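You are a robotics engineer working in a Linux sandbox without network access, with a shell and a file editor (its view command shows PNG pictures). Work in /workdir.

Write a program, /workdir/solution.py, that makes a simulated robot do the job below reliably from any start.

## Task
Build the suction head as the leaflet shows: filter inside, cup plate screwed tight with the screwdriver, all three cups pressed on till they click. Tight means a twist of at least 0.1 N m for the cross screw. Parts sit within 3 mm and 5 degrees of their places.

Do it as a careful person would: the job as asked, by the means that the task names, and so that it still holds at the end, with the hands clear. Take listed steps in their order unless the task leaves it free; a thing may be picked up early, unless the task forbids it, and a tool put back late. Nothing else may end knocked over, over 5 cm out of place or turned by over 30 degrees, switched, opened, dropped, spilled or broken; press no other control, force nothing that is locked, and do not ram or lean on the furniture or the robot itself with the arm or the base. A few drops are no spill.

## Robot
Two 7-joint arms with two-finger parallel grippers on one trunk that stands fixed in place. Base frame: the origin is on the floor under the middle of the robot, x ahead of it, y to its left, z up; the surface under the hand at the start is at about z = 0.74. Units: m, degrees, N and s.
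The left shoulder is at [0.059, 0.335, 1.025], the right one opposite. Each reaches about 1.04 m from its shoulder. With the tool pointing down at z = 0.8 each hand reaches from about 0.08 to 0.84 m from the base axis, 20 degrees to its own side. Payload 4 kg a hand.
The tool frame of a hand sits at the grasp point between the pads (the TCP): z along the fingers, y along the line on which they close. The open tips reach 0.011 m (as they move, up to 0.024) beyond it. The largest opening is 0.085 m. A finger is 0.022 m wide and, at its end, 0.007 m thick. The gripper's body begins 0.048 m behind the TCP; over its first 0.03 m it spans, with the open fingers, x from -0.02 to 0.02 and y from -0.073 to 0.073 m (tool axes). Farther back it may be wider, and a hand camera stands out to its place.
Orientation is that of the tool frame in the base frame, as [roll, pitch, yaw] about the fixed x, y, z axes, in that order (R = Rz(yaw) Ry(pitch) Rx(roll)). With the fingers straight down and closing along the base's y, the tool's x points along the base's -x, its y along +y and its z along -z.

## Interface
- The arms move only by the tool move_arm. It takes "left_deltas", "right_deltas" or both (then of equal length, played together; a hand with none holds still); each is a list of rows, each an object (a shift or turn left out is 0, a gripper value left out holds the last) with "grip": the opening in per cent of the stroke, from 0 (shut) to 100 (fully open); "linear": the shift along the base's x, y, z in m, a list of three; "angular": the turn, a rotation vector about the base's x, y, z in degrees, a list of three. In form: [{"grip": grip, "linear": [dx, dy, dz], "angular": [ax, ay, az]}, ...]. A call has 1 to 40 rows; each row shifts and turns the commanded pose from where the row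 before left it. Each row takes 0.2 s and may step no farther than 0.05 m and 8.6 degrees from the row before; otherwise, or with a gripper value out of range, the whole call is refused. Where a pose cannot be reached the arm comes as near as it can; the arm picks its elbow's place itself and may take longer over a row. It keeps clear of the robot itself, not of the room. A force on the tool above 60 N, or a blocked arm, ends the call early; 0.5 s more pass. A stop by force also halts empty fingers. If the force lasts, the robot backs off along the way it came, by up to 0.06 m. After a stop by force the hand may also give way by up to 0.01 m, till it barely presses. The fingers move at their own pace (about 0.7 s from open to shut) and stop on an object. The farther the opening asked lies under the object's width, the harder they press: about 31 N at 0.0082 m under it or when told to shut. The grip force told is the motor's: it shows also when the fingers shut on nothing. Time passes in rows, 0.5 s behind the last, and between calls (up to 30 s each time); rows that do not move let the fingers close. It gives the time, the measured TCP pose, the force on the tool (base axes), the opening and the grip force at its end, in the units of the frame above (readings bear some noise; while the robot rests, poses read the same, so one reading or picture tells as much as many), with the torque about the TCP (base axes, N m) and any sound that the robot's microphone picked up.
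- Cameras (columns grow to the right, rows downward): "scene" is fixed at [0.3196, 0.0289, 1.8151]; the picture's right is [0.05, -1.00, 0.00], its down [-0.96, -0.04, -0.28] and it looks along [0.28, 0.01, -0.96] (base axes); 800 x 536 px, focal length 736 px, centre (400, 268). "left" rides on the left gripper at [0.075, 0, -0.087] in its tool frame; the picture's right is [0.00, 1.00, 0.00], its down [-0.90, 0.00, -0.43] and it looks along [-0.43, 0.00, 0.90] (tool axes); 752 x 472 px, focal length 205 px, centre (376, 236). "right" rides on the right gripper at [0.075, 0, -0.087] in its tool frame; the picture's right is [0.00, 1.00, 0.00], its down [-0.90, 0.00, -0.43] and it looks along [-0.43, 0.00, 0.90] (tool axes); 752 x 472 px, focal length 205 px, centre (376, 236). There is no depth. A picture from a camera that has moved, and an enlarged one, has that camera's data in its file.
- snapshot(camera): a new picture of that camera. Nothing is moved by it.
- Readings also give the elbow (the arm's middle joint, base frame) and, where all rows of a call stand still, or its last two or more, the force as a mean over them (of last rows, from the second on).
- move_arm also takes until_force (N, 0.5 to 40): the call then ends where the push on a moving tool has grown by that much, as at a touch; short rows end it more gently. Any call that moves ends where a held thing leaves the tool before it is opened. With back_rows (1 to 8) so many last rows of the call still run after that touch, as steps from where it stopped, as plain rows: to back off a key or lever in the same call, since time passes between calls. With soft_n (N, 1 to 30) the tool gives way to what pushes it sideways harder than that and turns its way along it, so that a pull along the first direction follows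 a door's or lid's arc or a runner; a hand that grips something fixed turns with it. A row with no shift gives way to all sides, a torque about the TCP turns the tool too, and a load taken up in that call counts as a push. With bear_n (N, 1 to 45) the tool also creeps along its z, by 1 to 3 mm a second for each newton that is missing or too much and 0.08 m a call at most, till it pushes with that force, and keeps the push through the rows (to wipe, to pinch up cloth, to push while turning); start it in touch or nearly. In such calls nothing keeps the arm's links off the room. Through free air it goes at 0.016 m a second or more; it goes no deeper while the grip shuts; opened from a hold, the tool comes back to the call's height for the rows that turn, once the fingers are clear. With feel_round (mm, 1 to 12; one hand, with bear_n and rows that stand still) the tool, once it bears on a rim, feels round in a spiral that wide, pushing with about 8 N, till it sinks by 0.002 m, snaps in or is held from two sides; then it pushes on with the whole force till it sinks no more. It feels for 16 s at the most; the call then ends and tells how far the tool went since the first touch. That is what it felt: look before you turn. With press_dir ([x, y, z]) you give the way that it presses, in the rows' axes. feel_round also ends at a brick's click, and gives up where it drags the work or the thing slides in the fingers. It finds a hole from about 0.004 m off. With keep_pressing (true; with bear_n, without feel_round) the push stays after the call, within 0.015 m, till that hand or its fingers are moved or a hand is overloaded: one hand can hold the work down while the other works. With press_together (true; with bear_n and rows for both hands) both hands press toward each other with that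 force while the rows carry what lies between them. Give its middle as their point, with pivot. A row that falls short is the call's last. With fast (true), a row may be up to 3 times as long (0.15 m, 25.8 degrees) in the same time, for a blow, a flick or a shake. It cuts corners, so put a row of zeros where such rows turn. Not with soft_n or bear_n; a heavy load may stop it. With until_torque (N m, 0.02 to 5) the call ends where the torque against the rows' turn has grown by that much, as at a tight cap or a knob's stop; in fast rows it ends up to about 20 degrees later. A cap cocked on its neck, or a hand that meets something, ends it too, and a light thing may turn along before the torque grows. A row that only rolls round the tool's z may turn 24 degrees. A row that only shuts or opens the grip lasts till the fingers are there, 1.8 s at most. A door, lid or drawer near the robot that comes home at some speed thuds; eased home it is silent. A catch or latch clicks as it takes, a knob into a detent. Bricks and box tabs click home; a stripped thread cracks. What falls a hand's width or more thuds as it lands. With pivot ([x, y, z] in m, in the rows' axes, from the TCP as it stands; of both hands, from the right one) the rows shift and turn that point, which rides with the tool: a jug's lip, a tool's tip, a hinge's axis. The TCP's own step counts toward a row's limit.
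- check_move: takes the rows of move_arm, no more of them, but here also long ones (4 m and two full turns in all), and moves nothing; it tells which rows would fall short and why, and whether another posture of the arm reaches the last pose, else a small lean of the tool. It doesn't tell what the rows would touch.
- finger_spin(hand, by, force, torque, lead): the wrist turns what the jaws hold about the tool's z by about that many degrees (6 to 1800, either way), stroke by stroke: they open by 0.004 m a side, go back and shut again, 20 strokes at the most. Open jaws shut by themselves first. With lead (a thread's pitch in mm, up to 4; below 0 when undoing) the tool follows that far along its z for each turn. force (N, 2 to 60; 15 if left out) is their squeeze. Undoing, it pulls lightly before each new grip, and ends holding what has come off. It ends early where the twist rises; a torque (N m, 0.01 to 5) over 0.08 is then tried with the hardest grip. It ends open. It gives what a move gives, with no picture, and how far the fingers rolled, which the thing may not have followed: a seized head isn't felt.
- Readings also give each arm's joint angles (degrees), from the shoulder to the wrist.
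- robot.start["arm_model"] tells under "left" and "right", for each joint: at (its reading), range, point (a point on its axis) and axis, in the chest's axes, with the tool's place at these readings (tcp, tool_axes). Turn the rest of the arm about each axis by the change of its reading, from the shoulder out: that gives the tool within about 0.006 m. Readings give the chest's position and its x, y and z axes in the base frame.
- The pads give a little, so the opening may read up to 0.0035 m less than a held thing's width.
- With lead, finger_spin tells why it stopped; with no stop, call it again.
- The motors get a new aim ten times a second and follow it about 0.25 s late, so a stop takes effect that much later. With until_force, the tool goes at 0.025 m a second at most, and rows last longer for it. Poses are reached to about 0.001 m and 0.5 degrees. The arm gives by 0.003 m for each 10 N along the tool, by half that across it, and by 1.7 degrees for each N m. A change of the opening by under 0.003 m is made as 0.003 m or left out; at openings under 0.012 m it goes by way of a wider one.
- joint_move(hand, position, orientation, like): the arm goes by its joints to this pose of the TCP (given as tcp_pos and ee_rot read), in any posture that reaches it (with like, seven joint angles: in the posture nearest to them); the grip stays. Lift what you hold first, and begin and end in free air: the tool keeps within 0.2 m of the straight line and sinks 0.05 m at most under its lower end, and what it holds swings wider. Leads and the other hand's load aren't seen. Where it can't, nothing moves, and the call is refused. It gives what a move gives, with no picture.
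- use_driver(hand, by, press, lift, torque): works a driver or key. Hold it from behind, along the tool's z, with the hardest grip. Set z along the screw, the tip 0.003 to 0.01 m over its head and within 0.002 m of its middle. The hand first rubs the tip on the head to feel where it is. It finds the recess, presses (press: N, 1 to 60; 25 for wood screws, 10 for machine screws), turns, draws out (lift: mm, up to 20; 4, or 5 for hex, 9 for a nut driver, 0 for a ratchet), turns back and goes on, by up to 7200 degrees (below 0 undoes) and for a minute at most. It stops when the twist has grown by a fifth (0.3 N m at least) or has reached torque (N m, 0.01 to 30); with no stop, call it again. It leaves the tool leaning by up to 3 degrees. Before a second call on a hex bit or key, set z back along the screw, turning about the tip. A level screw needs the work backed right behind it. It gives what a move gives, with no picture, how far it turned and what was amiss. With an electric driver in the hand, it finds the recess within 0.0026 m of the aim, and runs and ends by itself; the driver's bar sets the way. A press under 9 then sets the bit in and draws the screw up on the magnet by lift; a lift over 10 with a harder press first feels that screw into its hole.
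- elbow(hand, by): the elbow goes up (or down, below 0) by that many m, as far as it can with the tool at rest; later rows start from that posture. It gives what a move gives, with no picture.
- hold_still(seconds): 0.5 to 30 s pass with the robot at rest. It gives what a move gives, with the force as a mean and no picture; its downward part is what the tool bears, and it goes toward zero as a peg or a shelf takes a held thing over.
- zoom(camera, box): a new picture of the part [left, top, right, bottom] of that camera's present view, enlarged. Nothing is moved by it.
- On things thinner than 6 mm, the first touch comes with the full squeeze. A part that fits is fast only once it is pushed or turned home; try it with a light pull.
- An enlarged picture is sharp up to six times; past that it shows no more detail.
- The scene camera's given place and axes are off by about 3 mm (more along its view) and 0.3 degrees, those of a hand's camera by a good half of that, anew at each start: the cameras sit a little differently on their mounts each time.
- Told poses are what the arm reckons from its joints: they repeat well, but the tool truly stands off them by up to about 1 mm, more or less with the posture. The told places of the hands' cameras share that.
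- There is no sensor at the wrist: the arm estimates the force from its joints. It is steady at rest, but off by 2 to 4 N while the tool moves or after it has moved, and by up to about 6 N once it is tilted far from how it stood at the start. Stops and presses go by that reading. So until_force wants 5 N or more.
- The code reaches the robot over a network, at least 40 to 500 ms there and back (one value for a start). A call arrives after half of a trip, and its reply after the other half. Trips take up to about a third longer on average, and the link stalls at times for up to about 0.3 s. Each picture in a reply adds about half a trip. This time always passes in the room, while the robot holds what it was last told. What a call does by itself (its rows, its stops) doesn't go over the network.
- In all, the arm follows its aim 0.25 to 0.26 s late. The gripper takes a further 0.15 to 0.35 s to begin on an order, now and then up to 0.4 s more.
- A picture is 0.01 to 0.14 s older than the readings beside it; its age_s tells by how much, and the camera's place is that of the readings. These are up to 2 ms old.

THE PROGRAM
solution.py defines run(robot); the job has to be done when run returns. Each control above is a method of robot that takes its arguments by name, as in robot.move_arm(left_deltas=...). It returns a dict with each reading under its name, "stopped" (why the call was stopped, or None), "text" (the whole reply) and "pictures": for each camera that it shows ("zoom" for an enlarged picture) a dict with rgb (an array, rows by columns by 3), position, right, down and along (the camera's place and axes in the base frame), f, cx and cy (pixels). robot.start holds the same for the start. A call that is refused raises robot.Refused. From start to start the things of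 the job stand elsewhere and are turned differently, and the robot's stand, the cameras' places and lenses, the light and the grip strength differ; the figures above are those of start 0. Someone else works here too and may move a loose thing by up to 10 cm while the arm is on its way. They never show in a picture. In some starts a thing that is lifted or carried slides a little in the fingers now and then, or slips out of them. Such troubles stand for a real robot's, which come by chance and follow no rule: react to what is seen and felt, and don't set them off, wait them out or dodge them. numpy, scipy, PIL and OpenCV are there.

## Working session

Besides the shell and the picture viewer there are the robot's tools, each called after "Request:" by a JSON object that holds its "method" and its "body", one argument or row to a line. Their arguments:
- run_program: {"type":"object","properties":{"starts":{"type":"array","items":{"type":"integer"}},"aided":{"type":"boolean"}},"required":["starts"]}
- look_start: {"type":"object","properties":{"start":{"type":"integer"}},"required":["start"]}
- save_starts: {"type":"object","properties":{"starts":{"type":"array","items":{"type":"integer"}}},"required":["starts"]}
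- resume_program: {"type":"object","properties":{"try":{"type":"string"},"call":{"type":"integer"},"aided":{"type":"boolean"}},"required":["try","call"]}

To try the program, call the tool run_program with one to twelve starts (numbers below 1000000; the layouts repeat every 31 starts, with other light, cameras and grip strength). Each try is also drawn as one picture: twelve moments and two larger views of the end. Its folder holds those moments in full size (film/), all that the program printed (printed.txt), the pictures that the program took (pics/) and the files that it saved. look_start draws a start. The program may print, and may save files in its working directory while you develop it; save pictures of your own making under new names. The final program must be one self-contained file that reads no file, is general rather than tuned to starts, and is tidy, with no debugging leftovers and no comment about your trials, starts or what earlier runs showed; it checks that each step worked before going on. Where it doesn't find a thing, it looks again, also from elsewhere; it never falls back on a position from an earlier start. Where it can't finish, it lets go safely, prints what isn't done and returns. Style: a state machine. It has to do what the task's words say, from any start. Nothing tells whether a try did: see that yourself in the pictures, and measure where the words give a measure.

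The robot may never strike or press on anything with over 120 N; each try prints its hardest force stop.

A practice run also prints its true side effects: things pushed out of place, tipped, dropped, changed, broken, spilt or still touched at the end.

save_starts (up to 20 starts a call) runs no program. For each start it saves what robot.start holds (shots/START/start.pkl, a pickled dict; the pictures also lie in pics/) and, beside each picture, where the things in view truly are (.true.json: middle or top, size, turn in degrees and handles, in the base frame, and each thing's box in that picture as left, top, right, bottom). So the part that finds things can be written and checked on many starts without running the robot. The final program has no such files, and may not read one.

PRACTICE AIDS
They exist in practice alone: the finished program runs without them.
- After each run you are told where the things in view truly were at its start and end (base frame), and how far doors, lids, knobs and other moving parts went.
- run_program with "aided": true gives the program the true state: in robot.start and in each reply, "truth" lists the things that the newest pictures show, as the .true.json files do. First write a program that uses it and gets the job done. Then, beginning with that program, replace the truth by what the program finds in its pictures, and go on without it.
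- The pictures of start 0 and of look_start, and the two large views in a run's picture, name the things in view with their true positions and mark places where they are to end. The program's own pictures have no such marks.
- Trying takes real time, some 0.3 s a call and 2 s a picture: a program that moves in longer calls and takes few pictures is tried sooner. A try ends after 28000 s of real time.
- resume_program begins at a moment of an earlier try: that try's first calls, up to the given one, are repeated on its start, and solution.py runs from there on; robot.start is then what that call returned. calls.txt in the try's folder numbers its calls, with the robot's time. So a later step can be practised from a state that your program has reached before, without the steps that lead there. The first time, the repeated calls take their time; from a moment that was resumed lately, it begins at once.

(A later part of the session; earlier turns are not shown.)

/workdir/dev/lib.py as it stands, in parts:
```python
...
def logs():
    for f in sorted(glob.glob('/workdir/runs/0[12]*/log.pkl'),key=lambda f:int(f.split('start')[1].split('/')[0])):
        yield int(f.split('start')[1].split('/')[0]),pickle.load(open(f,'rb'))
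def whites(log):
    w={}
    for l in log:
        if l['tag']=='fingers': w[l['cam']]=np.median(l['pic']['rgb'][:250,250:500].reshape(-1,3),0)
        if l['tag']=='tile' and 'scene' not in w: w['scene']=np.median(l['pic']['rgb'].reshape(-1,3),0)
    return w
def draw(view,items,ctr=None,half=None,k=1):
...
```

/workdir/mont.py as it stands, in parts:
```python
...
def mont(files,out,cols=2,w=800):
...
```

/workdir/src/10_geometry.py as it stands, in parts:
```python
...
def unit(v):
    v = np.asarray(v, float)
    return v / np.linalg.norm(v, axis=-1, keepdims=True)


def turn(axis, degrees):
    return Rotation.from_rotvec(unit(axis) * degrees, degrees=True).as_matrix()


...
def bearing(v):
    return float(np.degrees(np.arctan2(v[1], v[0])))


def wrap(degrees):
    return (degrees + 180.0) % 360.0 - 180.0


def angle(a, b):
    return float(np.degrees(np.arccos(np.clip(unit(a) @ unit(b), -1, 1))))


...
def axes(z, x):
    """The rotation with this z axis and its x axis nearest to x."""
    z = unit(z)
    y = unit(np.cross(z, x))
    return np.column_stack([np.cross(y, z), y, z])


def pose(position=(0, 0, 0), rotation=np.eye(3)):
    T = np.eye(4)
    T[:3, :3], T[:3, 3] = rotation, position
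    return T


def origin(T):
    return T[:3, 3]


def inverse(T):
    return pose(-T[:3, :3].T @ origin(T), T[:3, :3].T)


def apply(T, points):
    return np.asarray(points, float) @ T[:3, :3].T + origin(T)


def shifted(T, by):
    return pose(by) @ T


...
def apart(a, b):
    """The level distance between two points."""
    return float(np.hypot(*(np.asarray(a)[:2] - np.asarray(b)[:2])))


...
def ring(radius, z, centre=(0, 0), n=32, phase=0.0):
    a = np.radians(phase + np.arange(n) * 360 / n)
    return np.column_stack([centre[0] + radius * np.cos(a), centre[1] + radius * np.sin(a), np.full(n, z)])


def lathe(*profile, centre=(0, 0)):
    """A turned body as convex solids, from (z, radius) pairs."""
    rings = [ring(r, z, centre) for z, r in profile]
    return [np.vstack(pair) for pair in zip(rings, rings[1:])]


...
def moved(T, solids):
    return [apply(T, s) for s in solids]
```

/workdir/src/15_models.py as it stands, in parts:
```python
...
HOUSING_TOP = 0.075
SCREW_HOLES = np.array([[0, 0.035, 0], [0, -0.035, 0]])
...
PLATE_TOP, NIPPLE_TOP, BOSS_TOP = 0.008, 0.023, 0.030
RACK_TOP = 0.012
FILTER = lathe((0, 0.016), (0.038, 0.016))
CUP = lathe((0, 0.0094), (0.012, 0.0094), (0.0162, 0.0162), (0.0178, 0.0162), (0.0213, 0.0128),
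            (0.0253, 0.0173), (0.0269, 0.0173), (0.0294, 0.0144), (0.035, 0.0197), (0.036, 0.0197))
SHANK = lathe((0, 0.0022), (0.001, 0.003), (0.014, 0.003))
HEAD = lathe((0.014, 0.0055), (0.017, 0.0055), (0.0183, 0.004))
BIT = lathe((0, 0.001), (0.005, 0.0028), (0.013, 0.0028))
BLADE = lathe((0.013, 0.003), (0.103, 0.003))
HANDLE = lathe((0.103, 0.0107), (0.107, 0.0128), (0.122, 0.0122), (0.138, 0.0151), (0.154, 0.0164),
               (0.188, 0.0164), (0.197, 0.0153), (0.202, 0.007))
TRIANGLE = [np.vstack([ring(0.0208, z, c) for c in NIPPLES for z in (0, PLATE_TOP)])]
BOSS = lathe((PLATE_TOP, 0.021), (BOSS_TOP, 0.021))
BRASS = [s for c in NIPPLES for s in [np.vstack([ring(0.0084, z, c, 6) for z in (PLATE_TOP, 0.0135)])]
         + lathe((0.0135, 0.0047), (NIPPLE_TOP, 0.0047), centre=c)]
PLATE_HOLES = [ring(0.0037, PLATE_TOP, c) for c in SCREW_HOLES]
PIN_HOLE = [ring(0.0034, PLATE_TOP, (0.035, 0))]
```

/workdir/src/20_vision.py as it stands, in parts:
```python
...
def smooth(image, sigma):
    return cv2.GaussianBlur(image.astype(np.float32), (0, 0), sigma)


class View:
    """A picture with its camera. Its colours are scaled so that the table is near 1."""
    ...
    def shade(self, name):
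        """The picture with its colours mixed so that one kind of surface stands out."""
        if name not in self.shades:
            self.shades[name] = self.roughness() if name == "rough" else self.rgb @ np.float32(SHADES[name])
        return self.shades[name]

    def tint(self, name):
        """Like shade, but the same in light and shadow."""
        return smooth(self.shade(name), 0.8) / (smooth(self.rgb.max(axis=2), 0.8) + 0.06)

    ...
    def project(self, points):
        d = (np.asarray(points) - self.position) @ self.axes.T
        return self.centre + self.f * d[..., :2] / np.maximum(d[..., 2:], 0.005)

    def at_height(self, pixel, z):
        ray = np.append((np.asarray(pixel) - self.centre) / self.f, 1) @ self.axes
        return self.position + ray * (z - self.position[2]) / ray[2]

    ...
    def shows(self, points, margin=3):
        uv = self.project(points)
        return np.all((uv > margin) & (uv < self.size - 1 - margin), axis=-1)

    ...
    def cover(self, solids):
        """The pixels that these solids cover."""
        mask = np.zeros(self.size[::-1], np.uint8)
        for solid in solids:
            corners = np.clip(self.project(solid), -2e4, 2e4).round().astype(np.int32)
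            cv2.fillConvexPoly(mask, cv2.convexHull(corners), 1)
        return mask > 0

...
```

```bash
cd /workdir/src; cat >> 15_models.py <<'E'
# The fixtures, from the middle of the housing's top.
SEAL = [ring(0.0235, 0.0005)]
TAPPED_HOLES = [ring(0.0032, 0, c) for c in SCREW_HOLES]
BASE_PLATE = [box((-0.0655, 0.0655), (-0.0655, 0.0655), (-HOUSING_TOP, 0.008 - HOUSING_TOP))]
HOUSING = lathe((-HOUSING_TOP, 0.048), (0, 0.048)) + [box((0.04, 0.072), (-0.008, 0.008), (-0.05, -0.028))] \
    + [s for x, y in itertools.product((-0.053, 0.053), repeat=2)
       for s in lathe((-HOUSING_TOP, 0.007), (0.015 - HOUSING_TOP, 0.007), centre=(x, y))]
RACK = [box((0.024, 0.094), (-0.327, -0.127), (-HOUSING_TOP, RACK_TOP - HOUSING_TOP)),
        box((-0.022, 0.024), (-0.287, -0.167), (-HOUSING_TOP, RACK_TOP - HOUSING_TOP))]
PEGS = [s for y in (-0.155, -0.227, -0.3) for s in lathe((-0.07, 0.005), (-0.05, 0.005), centre=(0.064, y))]

# The leaflet is a tent; it is known by the blue cups in its drawings (across, up the page).
LEAFLET = [box((-d, d), (-0.21, 0.21), (0, 0.265 * (1.08 - d / 0.0965))) for d in np.linspace(0.0965, 0.008, 12)]
LEAFLET_PRINT = np.array([(-0.0965 + 0.342 * up, across, 0.94 * up) for across, up in [
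    (-0.161, 0.105), (-0.126, 0.034), (-0.09, 0.105), (-0.011, 0.115), (0.037, 0.091),
    (0.042, 0.132), (0.111, 0.143), (0.124, 0.099), (0.158, 0.082), (0.161, 0.111)]])


@dataclass(eq=False)
class Kind:
    """A kind of loose thing. It lies on its side with this slope and its middle this high."""
    name: str
    looks: list
    length: float
    slope: float = 0.0
    lying_height: float = 0.0
    more_solids: list = field(default_factory=list)

    @property
    def solids(self):
        return [s for _, solids in self.looks for s in solids] + self.more_solids

    def lying(self, point, direction, floor):
        tilted = axes(turn(Z, direction) @ turn(Y, -self.slope) @ X, Z)
        return pose([*point[:2], floor + self.lying_height], tilted) @ pose(-self.length / 2 * Z)

    def standing(self, point, floor, yaw=0.0):
        return pose([*point[:2], floor], turn(Z, yaw))


AIR_FILTER = Kind("filter", [("orange", FILTER)], 0.038, 0, 0.016)
CUP_PLATE = Kind("plate", [("brass", BRASS), ("dark", PLATE_HOLES + PIN_HOLE)], BOSS_TOP, more_solids=TRIANGLE + BOSS)
SCREW = Kind("screw", [("rough", SHANK + HEAD)], 0.018, 12, 0.0043)
SUCTION_CUP = Kind("cup", [("blue", CUP)], 0.036, 16, 0.0168)
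DRIVER = Kind("screwdriver", [("dark", HANDLE), ("dark", BIT)], 0.202, 3.3, 0.0148, BLADE)


@dataclass(eq=False)
class Thing:
    kind: Kind
    pose: np.ndarray
    quality: float = 1.0

    @property
    def middle(self):
        return apply(self.pose, self.kind.length / 2 * Z)

    @property
    def axis(self):
        return self.pose[:3, 2]

    @property
    def upright(self):
        return self.axis[2] > 0.8

    @property
    def solids(self):
        return moved(self.pose, self.kind.solids)

E
cat > 40_bench.py <<'E'

# -------------------------------------------------------------------- the bench

class Relief:
    """A map of how high things stand on the table, to keep hands and loads clear of them."""
    CORNER, CELL, SHAPE = np.array([0.15, -0.7]), 0.001, (1000, 1500)
    MARGINS = (0.001, 0.003, 0.006, 0.012)

    def __init__(self, solids):
        self.maps = {0: np.full(self.SHAPE, TABLE, np.float32)}
        for solid in sorted(solids, key=lambda s: s[:, 2].max()):
            corners = ((solid[:, :2] - self.CORNER) / self.CELL)[:, ::-1].round().astype(np.int32)
            cv2.fillConvexPoly(self.maps[0], cv2.convexHull(corners), float(max(TABLE, solid[:, 2].max())))

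    def height(self, points, margin=0):
        """The greatest height within the margin round each point."""
        if margin not in self.maps:
            width = 2 * int(round(margin / self.CELL)) + 1
            self.maps[margin] = cv2.dilate(self.maps[0], cv2.getStructuringElement(cv2.MORPH_ELLIPSE, (width, width)))
        cells = np.clip(((points[..., :2] - self.CORNER) / self.CELL).round(), 0, np.array(self.SHAPE) - 1).astype(int)
        return self.maps[margin][cells[..., 0], cells[..., 1]]

    def room(self, points):
        """The widest of the margins that the points keep from all that stands on the table."""
        room = 0.0
        for margin in self.MARGINS:
            if np.any(points[..., 2] < self.height(points, margin) - 1e-4):
                break
            room = margin
        return room


def best_place(view, tint, marks, gaps, z, xs, ys, yaws):
    """The level pose at which the marks show this tint and the gaps do not, and how well."""
    image, best = np.clip(view.tint(tint), 0, 0.8), (pose(), -1.0)
    grid = np.stack([*np.meshgrid(xs, ys), np.full((len(ys), len(xs)), z)], axis=-1)

    def mean_at(points):
        pixels = [view.project(grid + p).astype(np.float32) for p in points]
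        return np.mean([cv2.remap(image, uv[..., 0], uv[..., 1], cv2.INTER_LINEAR) for uv in pixels], axis=0)

    for yaw in yaws:
        match = mean_at(marks @ turn(Z, yaw).T) - mean_at(gaps @ turn(Z, yaw).T)
        if match.max() > best[1]:
            best = pose(grid[np.unravel_index(match.argmax(), match.shape)], turn(Z, yaw)), float(match.max())
    return best


def find_housing(view):
    T, match = best_place(view, "red", ring(0.0222, 0, n=16), np.vstack([ring(r, 0, n=8) for r in (0.015, 0.029)]),
                          TABLE + HOUSING_TOP, np.arange(0.35, 0.8, 0.0015), np.arange(-0.35, 0.45, 0.0015), [0])
    return T if match > 0.2 else None


def find_leaflet(view):
    T, match = best_place(view, "blue", LEAFLET_PRINT, LEAFLET_PRINT + 0.025 * Y, TABLE,
                          np.arange(0.7, 1.1, 0.004), np.arange(-0.4, 0.55, 0.004), np.arange(-24, 25, 3))
    return T if match > 0.35 else None


class Bench:
    """What is known of the work place: the fixtures, the head so far, and the loose things."""
    LEAST_QUALITY = {AIR_FILTER: 0.3, CUP_PLATE: 0.25, SCREW: 0.28, SUCTION_CUP: 0.35, DRIVER: 0.3}

    def __init__(self, housing, leaflet):
        self.housing, self.leaflet = housing, leaflet
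        self.mounted, self.loose, self.false_screws = [], [], []
        self.ground = Relief(moved(housing, BASE_PLATE + RACK))

    def fixed_solids(self):
        return moved(self.housing, BASE_PLATE + HOUSING + RACK + PEGS) + moved(self.leaflet, LEAFLET) \
            + [s for thing in self.mounted for s in thing.solids]

    def relief(self, without=None, more=()):
        return Relief(self.fixed_solids() + [s for t in self.loose if t is not without for s in t.solids] + list(more))

    def all(self, kind):
        return [thing for thing in self.loose if thing.kind is kind]

    def floors(self, point):
        """The levels on which a thing near this point may rest."""
        return sorted({round(float(h), 4) for h in self.ground.height(point + ring(0.008, 0, n=8))})

    def recognise(self, kind, views, point, doubt, hint=None):
        """The resting pose of such a thing near the point that fits the pictures best."""
        guesses = []
        for floor in self.floors(point):
            if kind in (AIR_FILTER, SUCTION_CUP):
                guesses.append(kind.standing(point, floor))
            if kind is SUCTION_CUP:
                guesses.append(pose([*point[:2], floor + kind.length], turn(X, 180)))
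            if kind is CUP_PLATE:
                guesses += [kind.standing(point, floor, hint + a) for a in (0, 120, 240)]
            elif kind is DRIVER:
                guesses += [kind.lying(point, hint, floor)]
            else:
                guesses += [kind.lying(point, a, floor) for a in range(0, 360, 45)]
        twist = 15 if hint is None else 3
        T, _ = max((self.refit(Thing(kind, T), views, doubt, twist, 3, 64) for T in guesses), key=lambda found: found[1])
        return Thing(kind, *self.refit(Thing(kind, T), views, doubt / 2, twist / 3))

    @staticmethod
    def refit(thing, views, doubt, twist, rounds=4, tries=160):
        """Fits a thing that rests on a level surface anew; returns its pose and the quality."""
        kind = thing.kind
        if kind is not CUP_PLATE and abs(thing.axis[2]) > 0.8:
            return fit(views, kind.looks, thing.pose, (doubt, doubt, 0), rounds=rounds, tries=tries)
        to_middle = pose(kind.length / 2 * Z)
        looks = [(name, moved(inverse(to_middle), solids)) for name, solids in kind.looks]
        frame = axes(Z, X if thing.upright else thing.axis)
        T, quality = fit(views, looks, thing.pose @ to_middle, (doubt, doubt, 0),
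                         (0, twist / 2 if kind is SUCTION_CUP else 0, twist), frame, rounds=rounds, tries=tries)
        return T @ inverse(to_middle), quality

    def add(self, kind, view, candidates, most):
        """Adds the best of the candidates, each a point and a hint of its direction."""
        found = [self.recognise(kind, [view], point, 0.006, hint) for point, hint in candidates[:8]]
        for thing in sorted(found, key=lambda t: -t.quality):
            if thing.quality > self.LEAST_QUALITY[kind] and len(self.all(kind)) < most \
                    and all(apart(thing.middle, other.middle) > 0.022 for other in self.all(kind)):
                self.loose.append(thing)

    def find_coloured(self, view, arms):
        """Adds the filter, plate, cups and screwdriver that this picture shows."""
        built = [s for thing in self.mounted for s in thing.solids]
        free = ~grown(view.cover(arms + built + moved(self.leaflet, LEAFLET) + moved(self.housing, HOUSING)), 3)

        def spots(mask, height, least, most):
            return [p for p in view.spots(mask & free, TABLE + height, least, most) if on_table(p)]

        def missing(kind, total):
            return total - sum(thing.kind is kind for thing in self.mounted)

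        rack = grown(view.cover(moved(self.housing, RACK + PEGS)), 5)
        warm = view.tint("orange") > np.where(rack, 0.72, 0.3)
        self.add(SUCTION_CUP, view, [(p, None) for p in spots(view.tint("blue") > 0.5, 0.03, 0.009, 0.03)],
                 missing(SUCTION_CUP, 3))
        self.add(AIR_FILTER, view, [(p, None) for p in spots(warm, 0.025, 0.011, 0.026)], missing(AIR_FILTER, 1))
        brass = spots((view.tint("brass") > 0.35) & ~rack, 0.015, 0.004, 0.013)
        self.add(CUP_PLATE, view, [((a + b) / 2 + 0.029 * np.cross(Z, unit(b - a)), bearing(b - a) - 90)
                                   for a, b in itertools.permutations(brass, 2) if abs(apart(a, b) - 0.1) < 0.01],
                 missing(CUP_PLATE, 1))
        green = spots(view.tint("green") > 0.4, 0.017, 0.005, 0.02)
        self.add(DRIVER, view, [(a - 0.012 * unit(b - a), bearing(b - a))
                                for a, b in itertools.permutations(green, 2) if abs(apart(a, b) - 0.079) < 0.012], 1)

    def find_screws(self, view, arms):
        """Adds small marks on the bare table; a close look has to tell whether they are screws."""
        known = moved(self.housing, BASE_PLATE + HOUSING + RACK + PEGS) + moved(self.leaflet, LEAFLET) + arms
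        known += [s for thing in self.mounted + self.loose if thing.kind is not SCREW for s in thing.solids]
        scale = view.scale(view.at_height((view.size - 1) / 2, TABLE))
        bare = ~grown(view.cover(known), int(0.004 * scale))
        grey = view.shade("grey")
        detail = np.minimum(np.abs(smooth(grey, 0.0005 * scale) / smooth(grey, 0.002 * scale).clip(0.1) - 1), 0.12)
        marks = smooth(detail * bare, 0.004 * scale)
        peaks = (marks == cv2.dilate(marks, np.ones((int(0.012 * scale),) * 2))) & (marks > 0.018)
        for v, u in np.argwhere(peaks):
            point = view.at_height((u, v), TABLE + 0.004)
            around = point + ring(0.019, -0.004, n=24)
            if not (on_table(point) and view.shows(around).all()):
                continue
            us, vs = view.project(around).round().astype(int).T
            plain = (smooth(detail, 2)[vs, us] < 0.02) & (grey[vs, us] > 0.5)
            if plain.sum() >= max(8, 0.8 * bare[vs, us].sum()) \
                    and all(apart(point, p) > 0.011 for p in self.false_screws + [t.middle for t in self.all(SCREW)]):
                self.loose.append(Thing(SCREW, SCREW.lying(point, 0, TABLE), float(marks[v, u])))


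def grown(mask, pixels):
    return cv2.dilate(mask.astype(np.uint8), cv2.getStructuringElement(cv2.MORPH_ELLIPSE, (2 * pixels + 1,) * 2)) > 0


def on_table(point):
    return 0.24 < point[0] < 1.0 and -0.6 < point[1] < 0.7

E
cd ../dev; cat > s1.py <<'E'
from m2 import *
names={'air filter':AIR_FILTER,'cup plate':CUP_PLATE,'cross screw':SCREW,'suction cup':SUCTION_CUP,'cross screwdriver':DRIVER}
ims=[]
for s,log in logs():
    t0=time.time(); W=whites(log); v=View(log[2]['pic'],W['scene'])
    H=find_housing(v); Lf=find_leaflet(v); 
    H0=np.array([round(H[0,3]/0.05)*0.05,round((H[1,3]+0.01)/0.05)*0.05-0.01,0.815]); e=H0-origin(H)
    B=Bench(pose(H0),shifted(Lf,e)); v=View(log[2]['pic'],W['scene'],e); t1=time.time()
    B.find_coloured(v,[]); t2=time.time()
    for l in log[3:9]: B.find_screws(View(l['pic'],W['scene'],e),[])
    out=[]
    for t in B.loose:
        tr=[u for u in log[2]['truth'] if names.get(u['name']) is t.kind]
        if not tr: out.append(t.kind.name+'?'); continue
        m=t.middle if t.kind is not CUP_PLATE else apply(t.pose,[-0.015,0,0.015])
        u=min(tr,key=lambda u:apart(u['centre'],m))
        out.append('%s %.0f/%.2f%s'%(t.kind.name[:2]+t.kind.name[-1],apart(u['centre'],m)*1000,t.quality*(10 if t.kind is SCREW else 1),'' if t.kind in(SCREW,DRIVER) else (' y%.0f'%wrap(bearing(t.pose[:3,0])-90-u['yaw']) if t.kind is CUP_PLATE else '' if abs(angle(t.axis,Z)-u['tilt'])<15 else ' TILT%d'%angle(t.axis,Z))))
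    print(s,'%.1f %.1f %.1f'%(t1-t0,t2-t1,time.time()-t2),origin(B.leaflet)[:2],round(bearing(Lf[:3,0])),', '.join(out))
    ims.append(draw(v,[t.solids for t in B.loose]+[moved(B.leaflet,LEAFLET),moved(B.housing,RACK),moved(B.housing,BASE_PLATE+HOUSING)]))
mont(ims,'/workdir/v/a.png',4,500)
E
time python s1.py
```

```text
0 0.5 2.1 0.1 [0.8975 0.061 ] -3 cup 3/0.82, cup 3/0.80, cup 2/0.80, fir 1/0.78, ple 3/0.73 y-0, scr 2/0.68, scw 202/0.19, scw 183/0.25, scw 165/0.28, scw 133/0.44, scw 108/0.20, scw 93/0.20, scw 69/0.23, scw 65/0.24, scw 75/0.26, scw 87/0.26, scw 2/0.82, scw 2/0.70, scw 68/0.18
2 0.5 2.1 0.1 [0.893  0.0455] 0 cup 0/0.82, cup 2/0.80, cup 3/0.79, fir 2/0.79, ple 1/0.80 y0, scr 1/0.68, scw 234/0.22, scw 223/0.32, scw 5/0.80, scw 4/0.78
3 0.5 2.1 0.1 [0.9385 0.194 ] 0 cup 0/0.82, cup 1/0.81, cup 1/0.80, fir 0/0.79, ple 1/0.76 y1, screwdriver?, scw 2/0.66, scw 4/0.76
4 0.5 2.2 0.1 [0.92  0.051] -3 cup 1/0.80, cup 1/0.79, cup 3/0.79, fir 1/0.70, ple 1/0.69 y-0, scr 3/0.67, scw 3/0.69, scw 2/0.66
6 0.5 2.2 0.2 [0.901  0.1205] 0 cup 16/0.78 TILT65, cup 1/0.77, cup 16/0.75 TILT66, fir 0/0.77, ple 1/0.73 y-0, scr 5/0.59, scw 180/0.18, scw 187/0.43, scw 171/0.41, scw 235/0.19, scw 433/0.18, scw 476/0.49, scw 391/0.30, scw 500/0.21, scw 444/0.36, scw 433/0.40, scw 435/0.47, scw 534/0.31, scw 4/0.85, scw 3/0.84
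7 0.4 2.2 0.1 [0.9375 0.0195] 6 cup 2/0.85, cup 1/0.82, cup 1/0.80, fir 1/0.74, ple 1/0.74 y-0, scr 3/0.70, scw 88/0.20, scw 227/0.20, scw 205/0.21, scw 182/0.22, scw 164/0.24, scw 141/0.25, scw 120/0.28, scw 106/0.33, scw 94/0.35, scw 85/0.34, scw 4/0.73, scw 4/0.72, scw 153/0.21
9 0.5 2.1 0.1 [0.881  0.1345] 6 cup 1/0.86, cup 1/0.81, cup 1/0.80, fir 1/0.80, ple 0/0.74 y1, scr 1/0.71, scw 3/0.76, scw 5/0.77, scw 149/0.34, scw 147/0.35, scw 146/0.34, scw 148/0.32, scw 152/0.31, scw 159/0.29, scw 167/0.26, scw 103/0.21, scw 174/0.29, scw 185/0.25, scw 197/0.25, scw 210/0.22, scw 224/0.21, scw 239/0.19
11 0.5 2.1 0.1 [0.894 0.102] -3 cup 2/0.83, cup 1/0.81, cup 1/0.68, fir 1/0.80, ple 1/0.76 y-0, scr 2/0.71, scw 3/0.75, scw 2/0.71
12 0.5 2.1 0.1 [0.8995 0.07  ] 3 cup 10/0.83 TILT180, cup 0/0.80, cup 0/0.79, fir 1/0.78, ple 1/0.66 y0, scr 2/0.70, scw 3/0.73, scw 2/0.75, scw 147/0.31, scw 151/0.34, scw 157/0.38, scw 181/0.45, scw 190/0.47, scw 88/0.18
15 0.5 2.2 0.1 [ 0.9155 -0.0695] 0 cup 0/0.82, cup 1/0.74, cup 2/0.64, fir 1/0.78, ple 2/0.78 y0, scr 3/0.69, scw 1/0.72, scw 1/0.77
16 0.4 2.0 0.1 [0.8635 0.2125] -3 cup 1/0.81, cup 0/0.81, cup 2/0.80, fir 0/0.79, ple 1/0.76 y0, scr 3/0.63, scw 4/0.72, scw 4/0.76, scw 125/0.19
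20 0.5 2.1 0.1 [0.9325 0.1515] 0 cup 1/0.83, cup 0/0.82, cup 1/0.78, fir 2/0.77, ple 1/0.68 y-0, scr 1/0.70, scw 4/0.74, scw 236/0.20, scw 0/0.76
real	0m33.072s
user	0m33.188s
sys	0m0.214s
```

```bash
cd /workdir && ls -la . src dev && cat src/10_geometry.py src/15_models.py
```

```text
.:
total 44
drwxr-xr-x  9 agent agent 4096 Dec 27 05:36 .
drwxr-xr-x 22 root  root  4096 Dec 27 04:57 ..
drwxr-xr-x  3 agent agent 4096 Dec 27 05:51 dev
-rw-r--r--  1 agent agent  765 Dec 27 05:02 mont.py
drwxr-xr-x  2 agent agent 4096 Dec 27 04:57 pics
drwxr-xr-x 31 agent agent 4096 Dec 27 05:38 runs
drwxr-xr-x 23 agent agent 4096 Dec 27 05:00 shots
-rw-r--r--  1 agent agent 3928 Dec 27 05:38 solution.py
drwxr-xr-x  2 agent agent 4096 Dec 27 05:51 src
drwxr-xr-x  3 agent agent 4096 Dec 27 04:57 start0
drwxr-xr-x  2 agent agent 4096 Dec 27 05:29 v

dev:
total 76
drwxr-xr-x 3 agent agent 4096 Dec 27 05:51 .
drwxr-xr-x 9 agent agent 4096 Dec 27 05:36 ..
drwxr-xr-x 2 agent agent 4096 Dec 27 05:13 __pycache__
-rw-r--r-- 1 agent agent 1135 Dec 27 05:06 an.py
-rw-r--r-- 1 agent agent 3731 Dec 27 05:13 base.py
-rw-r--r-- 1 agent agent 1841 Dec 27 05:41 c1.py
-rw-r--r-- 1 agent agent 2876 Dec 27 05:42 c2.py
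-rw-r--r-- 1 agent agent 3928 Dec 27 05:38 collect.py
-rw-r--r-- 1 agent agent 1104 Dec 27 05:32 h1.py
-rw-r--r-- 1 agent agent 1317 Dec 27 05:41 lib.py
-rw-r--r-- 1 agent agent 2152 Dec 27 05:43 m1.py
-rw-r--r-- 1 agent agent 4862 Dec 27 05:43 m2.py
-rw-r--r-- 1 agent agent 1018 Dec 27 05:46 m3.py
-rw-r--r-- 1 agent agent 1170 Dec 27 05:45 m4.py
-rw-r--r-- 1 agent agent 2229 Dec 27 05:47 m5.py
-rw-r--r-- 1 agent agent  834 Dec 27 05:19 m6.py
-rw-r--r-- 1 agent agent  286 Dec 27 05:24 m6b.py
-rw-r--r-- 1 agent agent 1498 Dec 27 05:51 s1.py

src:
total 52
drwxr-xr-x 2 agent agent 4096 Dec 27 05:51 .
drwxr-xr-x 9 agent agent 4096 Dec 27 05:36 ..
-rw-r--r-- 1 agent agent 3130 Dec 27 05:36 10_geometry.py
-rw-r--r-- 1 agent agent 4256 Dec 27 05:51 15_models.py
-rw-r--r-- 1 agent agent 8941 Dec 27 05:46 20_vision.py
-rw-r--r-- 1 agent agent 6893 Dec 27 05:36 30_arm.py
-rw-r--r-- 1 agent agent 9552 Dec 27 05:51 40_bench.py
"""Builds the suction head: filter, cup plate, two screws and three cups.

The job is a state machine (class Job). Each state finds what it needs in new
pictures, acts, checks the outcome and names the next state. Poses are 4 x 4
matrices in the base frame; lengths are in m, angles in degrees.
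"""
import itertools
from dataclasses import dataclass, field

import cv2
import numpy as np
from scipy.ndimage import map_coordinates
from scipy.spatial.transform import Rotation

X, Y, Z = np.eye(3)
TABLE = 0.74


class Setback(Exception):
    """A step did not work; its state may be tried again."""


# --------------------------------------------------------------------- geometry

def unit(v):
    v = np.asarray(v, float)
    return v / np.linalg.norm(v, axis=-1, keepdims=True)


def turn(axis, degrees):
    return Rotation.from_rotvec(unit(axis) * degrees, degrees=True).as_matrix()


def heading(degrees):
    return turn(Z, degrees) @ X


def bearing(v):
    return float(np.degrees(np.arctan2(v[1], v[0])))


def wrap(degrees):
    return (degrees + 180.0) % 360.0 - 180.0


def angle(a, b):
    return float(np.degrees(np.arccos(np.clip(unit(a) @ unit(b), -1, 1))))


def swing(a, b):
    """The least rotation that takes direction a to direction b."""
    axis = np.cross(a, b)
    return turn(axis, angle(a, b)) if np.linalg.norm(axis) > 1e-9 else np.eye(3)


def axes(z, x):
    """The rotation with this z axis and its x axis nearest to x."""
    z = unit(z)
    y = unit(np.cross(z, x))
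    return np.column_stack([np.cross(y, z), y, z])


def pose(position=(0, 0, 0), rotation=np.eye(3)):
    T = np.eye(4)
    T[:3, :3], T[:3, 3] = rotation, position
    return T


def origin(T):
    return T[:3, 3]


def inverse(T):
    return pose(-T[:3, :3].T @ origin(T), T[:3, :3].T)


def apply(T, points):
    return np.asarray(points, float) @ T[:3, :3].T + origin(T)


def shifted(T, by):
    return pose(by) @ T


def backed(T, by):
    """The tool pose T drawn back along its fingers."""
    return T @ pose(-by * Z)


def apart(a, b):
    """The level distance between two points."""
    return float(np.hypot(*(np.asarray(a)[:2] - np.asarray(b)[:2])))


def tool_axes(yaw, lean=(0, 0, 0)):
    """Fingers down, turned by yaw about the vertical, then leaned by a rotation vector."""
    return Rotation.from_rotvec(lean, degrees=True).as_matrix() @ turn(Z, yaw) @ np.diag([-1.0, 1, -1])


def yaw_and_lean(R):
    lean = swing(-Z, R[:, 2])
    return bearing(-lean.T @ R[:, 0]), Rotation.from_matrix(lean).as_rotvec(degrees=True)


def ring(radius, z, centre=(0, 0), n=32, phase=0.0):
    a = np.radians(phase + np.arange(n) * 360 / n)
    return np.column_stack([centre[0] + radius * np.cos(a), centre[1] + radius * np.sin(a), np.full(n, z)])


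def lathe(*profile, centre=(0, 0)):
    """A turned body as convex solids, from (z, radius) pairs."""
    rings = [ring(r, z, centre) for z, r in profile]
    return [np.vstack(pair) for pair in zip(rings, rings[1:])]


def box(xs, ys, zs):
    return np.array(list(itertools.product(xs, ys, zs)), float)


def moved(T, solids):
    return [apply(T, s) for s in solids]


# ------------------------------------------------------------- the parts' shapes
# A turned part has its origin at the end that goes into the assembly; its z runs to the other end.

HOUSING_TOP = 0.075
SCREW_HOLES = np.array([[0, 0.035, 0], [0, -0.035, 0]])
NIPPLES = np.array([0.058 * heading(a) for a in (60, -60, 180)])
PLATE_TOP, NIPPLE_TOP, BOSS_TOP = 0.008, 0.023, 0.030
RACK_TOP = 0.012

FILTER = lathe((0, 0.016), (0.038, 0.016))
CUP = lathe((0, 0.0094), (0.012, 0.0094), (0.0162, 0.0162), (0.0178, 0.0162), (0.0213, 0.0128),
            (0.0253, 0.0173), (0.0269, 0.0173), (0.0294, 0.0144), (0.035, 0.0197), (0.036, 0.0197))
SHANK = lathe((0, 0.0022), (0.001, 0.003), (0.014, 0.003))
HEAD = lathe((0.014, 0.0055), (0.017, 0.0055), (0.0183, 0.004))
BIT = lathe((0, 0.001), (0.005, 0.0028), (0.013, 0.0028))
BLADE = lathe((0.013, 0.003), (0.103, 0.003))
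HANDLE = lathe((0.103, 0.0107), (0.107, 0.0128), (0.122, 0.0122), (0.138, 0.0151), (0.154, 0.0164),
               (0.188, 0.0164), (0.197, 0.0153), (0.202, 0.007))
TRIANGLE = [np.vstack([ring(0.0208, z, c) for c in NIPPLES for z in (0, PLATE_TOP)])]
BOSS = lathe((PLATE_TOP, 0.021), (BOSS_TOP, 0.021))
BRASS = [s for c in NIPPLES for s in [np.vstack([ring(0.0084, z, c, 6) for z in (PLATE_TOP, 0.0135)])]
         + lathe((0.0135, 0.0047), (NIPPLE_TOP, 0.0047), centre=c)]
PLATE_HOLES = [ring(0.0037, PLATE_TOP, c) for c in SCREW_HOLES]
PIN_HOLE = [ring(0.0034, PLATE_TOP, (0.035, 0))]

# The fixtures, from the middle of the housing's top.
SEAL = [ring(0.0235, 0.0005)]
TAPPED_HOLES = [ring(0.0032, 0, c) for c in SCREW_HOLES]
BASE_PLATE = [box((-0.0655, 0.0655), (-0.0655, 0.0655), (-HOUSING_TOP, 0.008 - HOUSING_TOP))]
HOUSING = lathe((-HOUSING_TOP, 0.048), (0, 0.048)) + [box((0.04, 0.072), (-0.008, 0.008), (-0.05, -0.028))] \
    + [s for x, y in itertools.product((-0.053, 0.053), repeat=2)
       for s in lathe((-HOUSING_TOP, 0.007), (0.015 - HOUSING_TOP, 0.007), centre=(x, y))]
RACK = [box((0.024, 0.094), (-0.327, -0.127), (-HOUSING_TOP, RACK_TOP - HOUSING_TOP)),
        box((-0.022, 0.024), (-0.287, -0.167), (-HOUSING_TOP, RACK_TOP - HOUSING_TOP))]
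PEGS = [s for y in (-0.155, -0.227, -0.3) for s in lathe((-0.07, 0.005), (-0.05, 0.005), centre=(0.064, y))]

# The leaflet is a tent; it is known by the blue cups in its drawings (across, up the page).
LEAFLET = [box((-d, d), (-0.21, 0.21), (0, 0.265 * (1.08 - d / 0.0965))) for d in np.linspace(0.0965, 0.008, 12)]
LEAFLET_PRINT = np.array([(-0.0965 + 0.342 * up, across, 0.94 * up) for across, up in [
    (-0.161, 0.105), (-0.126, 0.034), (-0.09, 0.105), (-0.011, 0.115), (0.037, 0.091),
    (0.042, 0.132), (0.111, 0.143), (0.124, 0.099), (0.158, 0.082), (0.161, 0.111)]])


@dataclass(eq=False)
class Kind:
    """A kind of loose thing. It lies on its side with this slope and its middle this high."""
    name: str
    looks: list
    length: float
    slope: float = 0.0
    lying_height: float = 0.0
    more_solids: list = field(default_factory=list)

    @property
    def solids(self):
        return [s for _, solids in self.looks for s in solids] + self.more_solids

    def lying(self, point, direction, floor):
        tilted = axes(turn(Z, direction) @ turn(Y, -self.slope) @ X, Z)
        return pose([*point[:2], floor + self.lying_height], tilted) @ pose(-self.length / 2 * Z)

    def standing(self, point, floor, yaw=0.0):
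        return pose([*point[:2], floor], turn(Z, yaw))


AIR_FILTER = Kind("filter", [("orange", FILTER)], 0.038, 0, 0.016)
CUP_PLATE = Kind("plate", [("brass", BRASS), ("dark", PLATE_HOLES + PIN_HOLE)], BOSS_TOP, more_solids=TRIANGLE + BOSS)
SCREW = Kind("screw", [("rough", SHANK + HEAD)], 0.018, 12, 0.0043)
SUCTION_CUP = Kind("cup", [("blue", CUP)], 0.036, 16, 0.0168)
DRIVER = Kind("screwdriver", [("dark", HANDLE), ("dark", BIT)], 0.202, 3.3, 0.0148, BLADE)


@dataclass(eq=False)
class Thing:
    kind: Kind
    pose: np.ndarray
    quality: float = 1.0

    @property
    def middle(self):
        return apply(self.pose, self.kind.length / 2 * Z)

    @property
    def axis(self):
        return self.pose[:3, 2]

    @property
    def upright(self):
        return self.axis[2] > 0.8

    @property
    def solids(self):
        return moved(self.pose, self.kind.solids)
```

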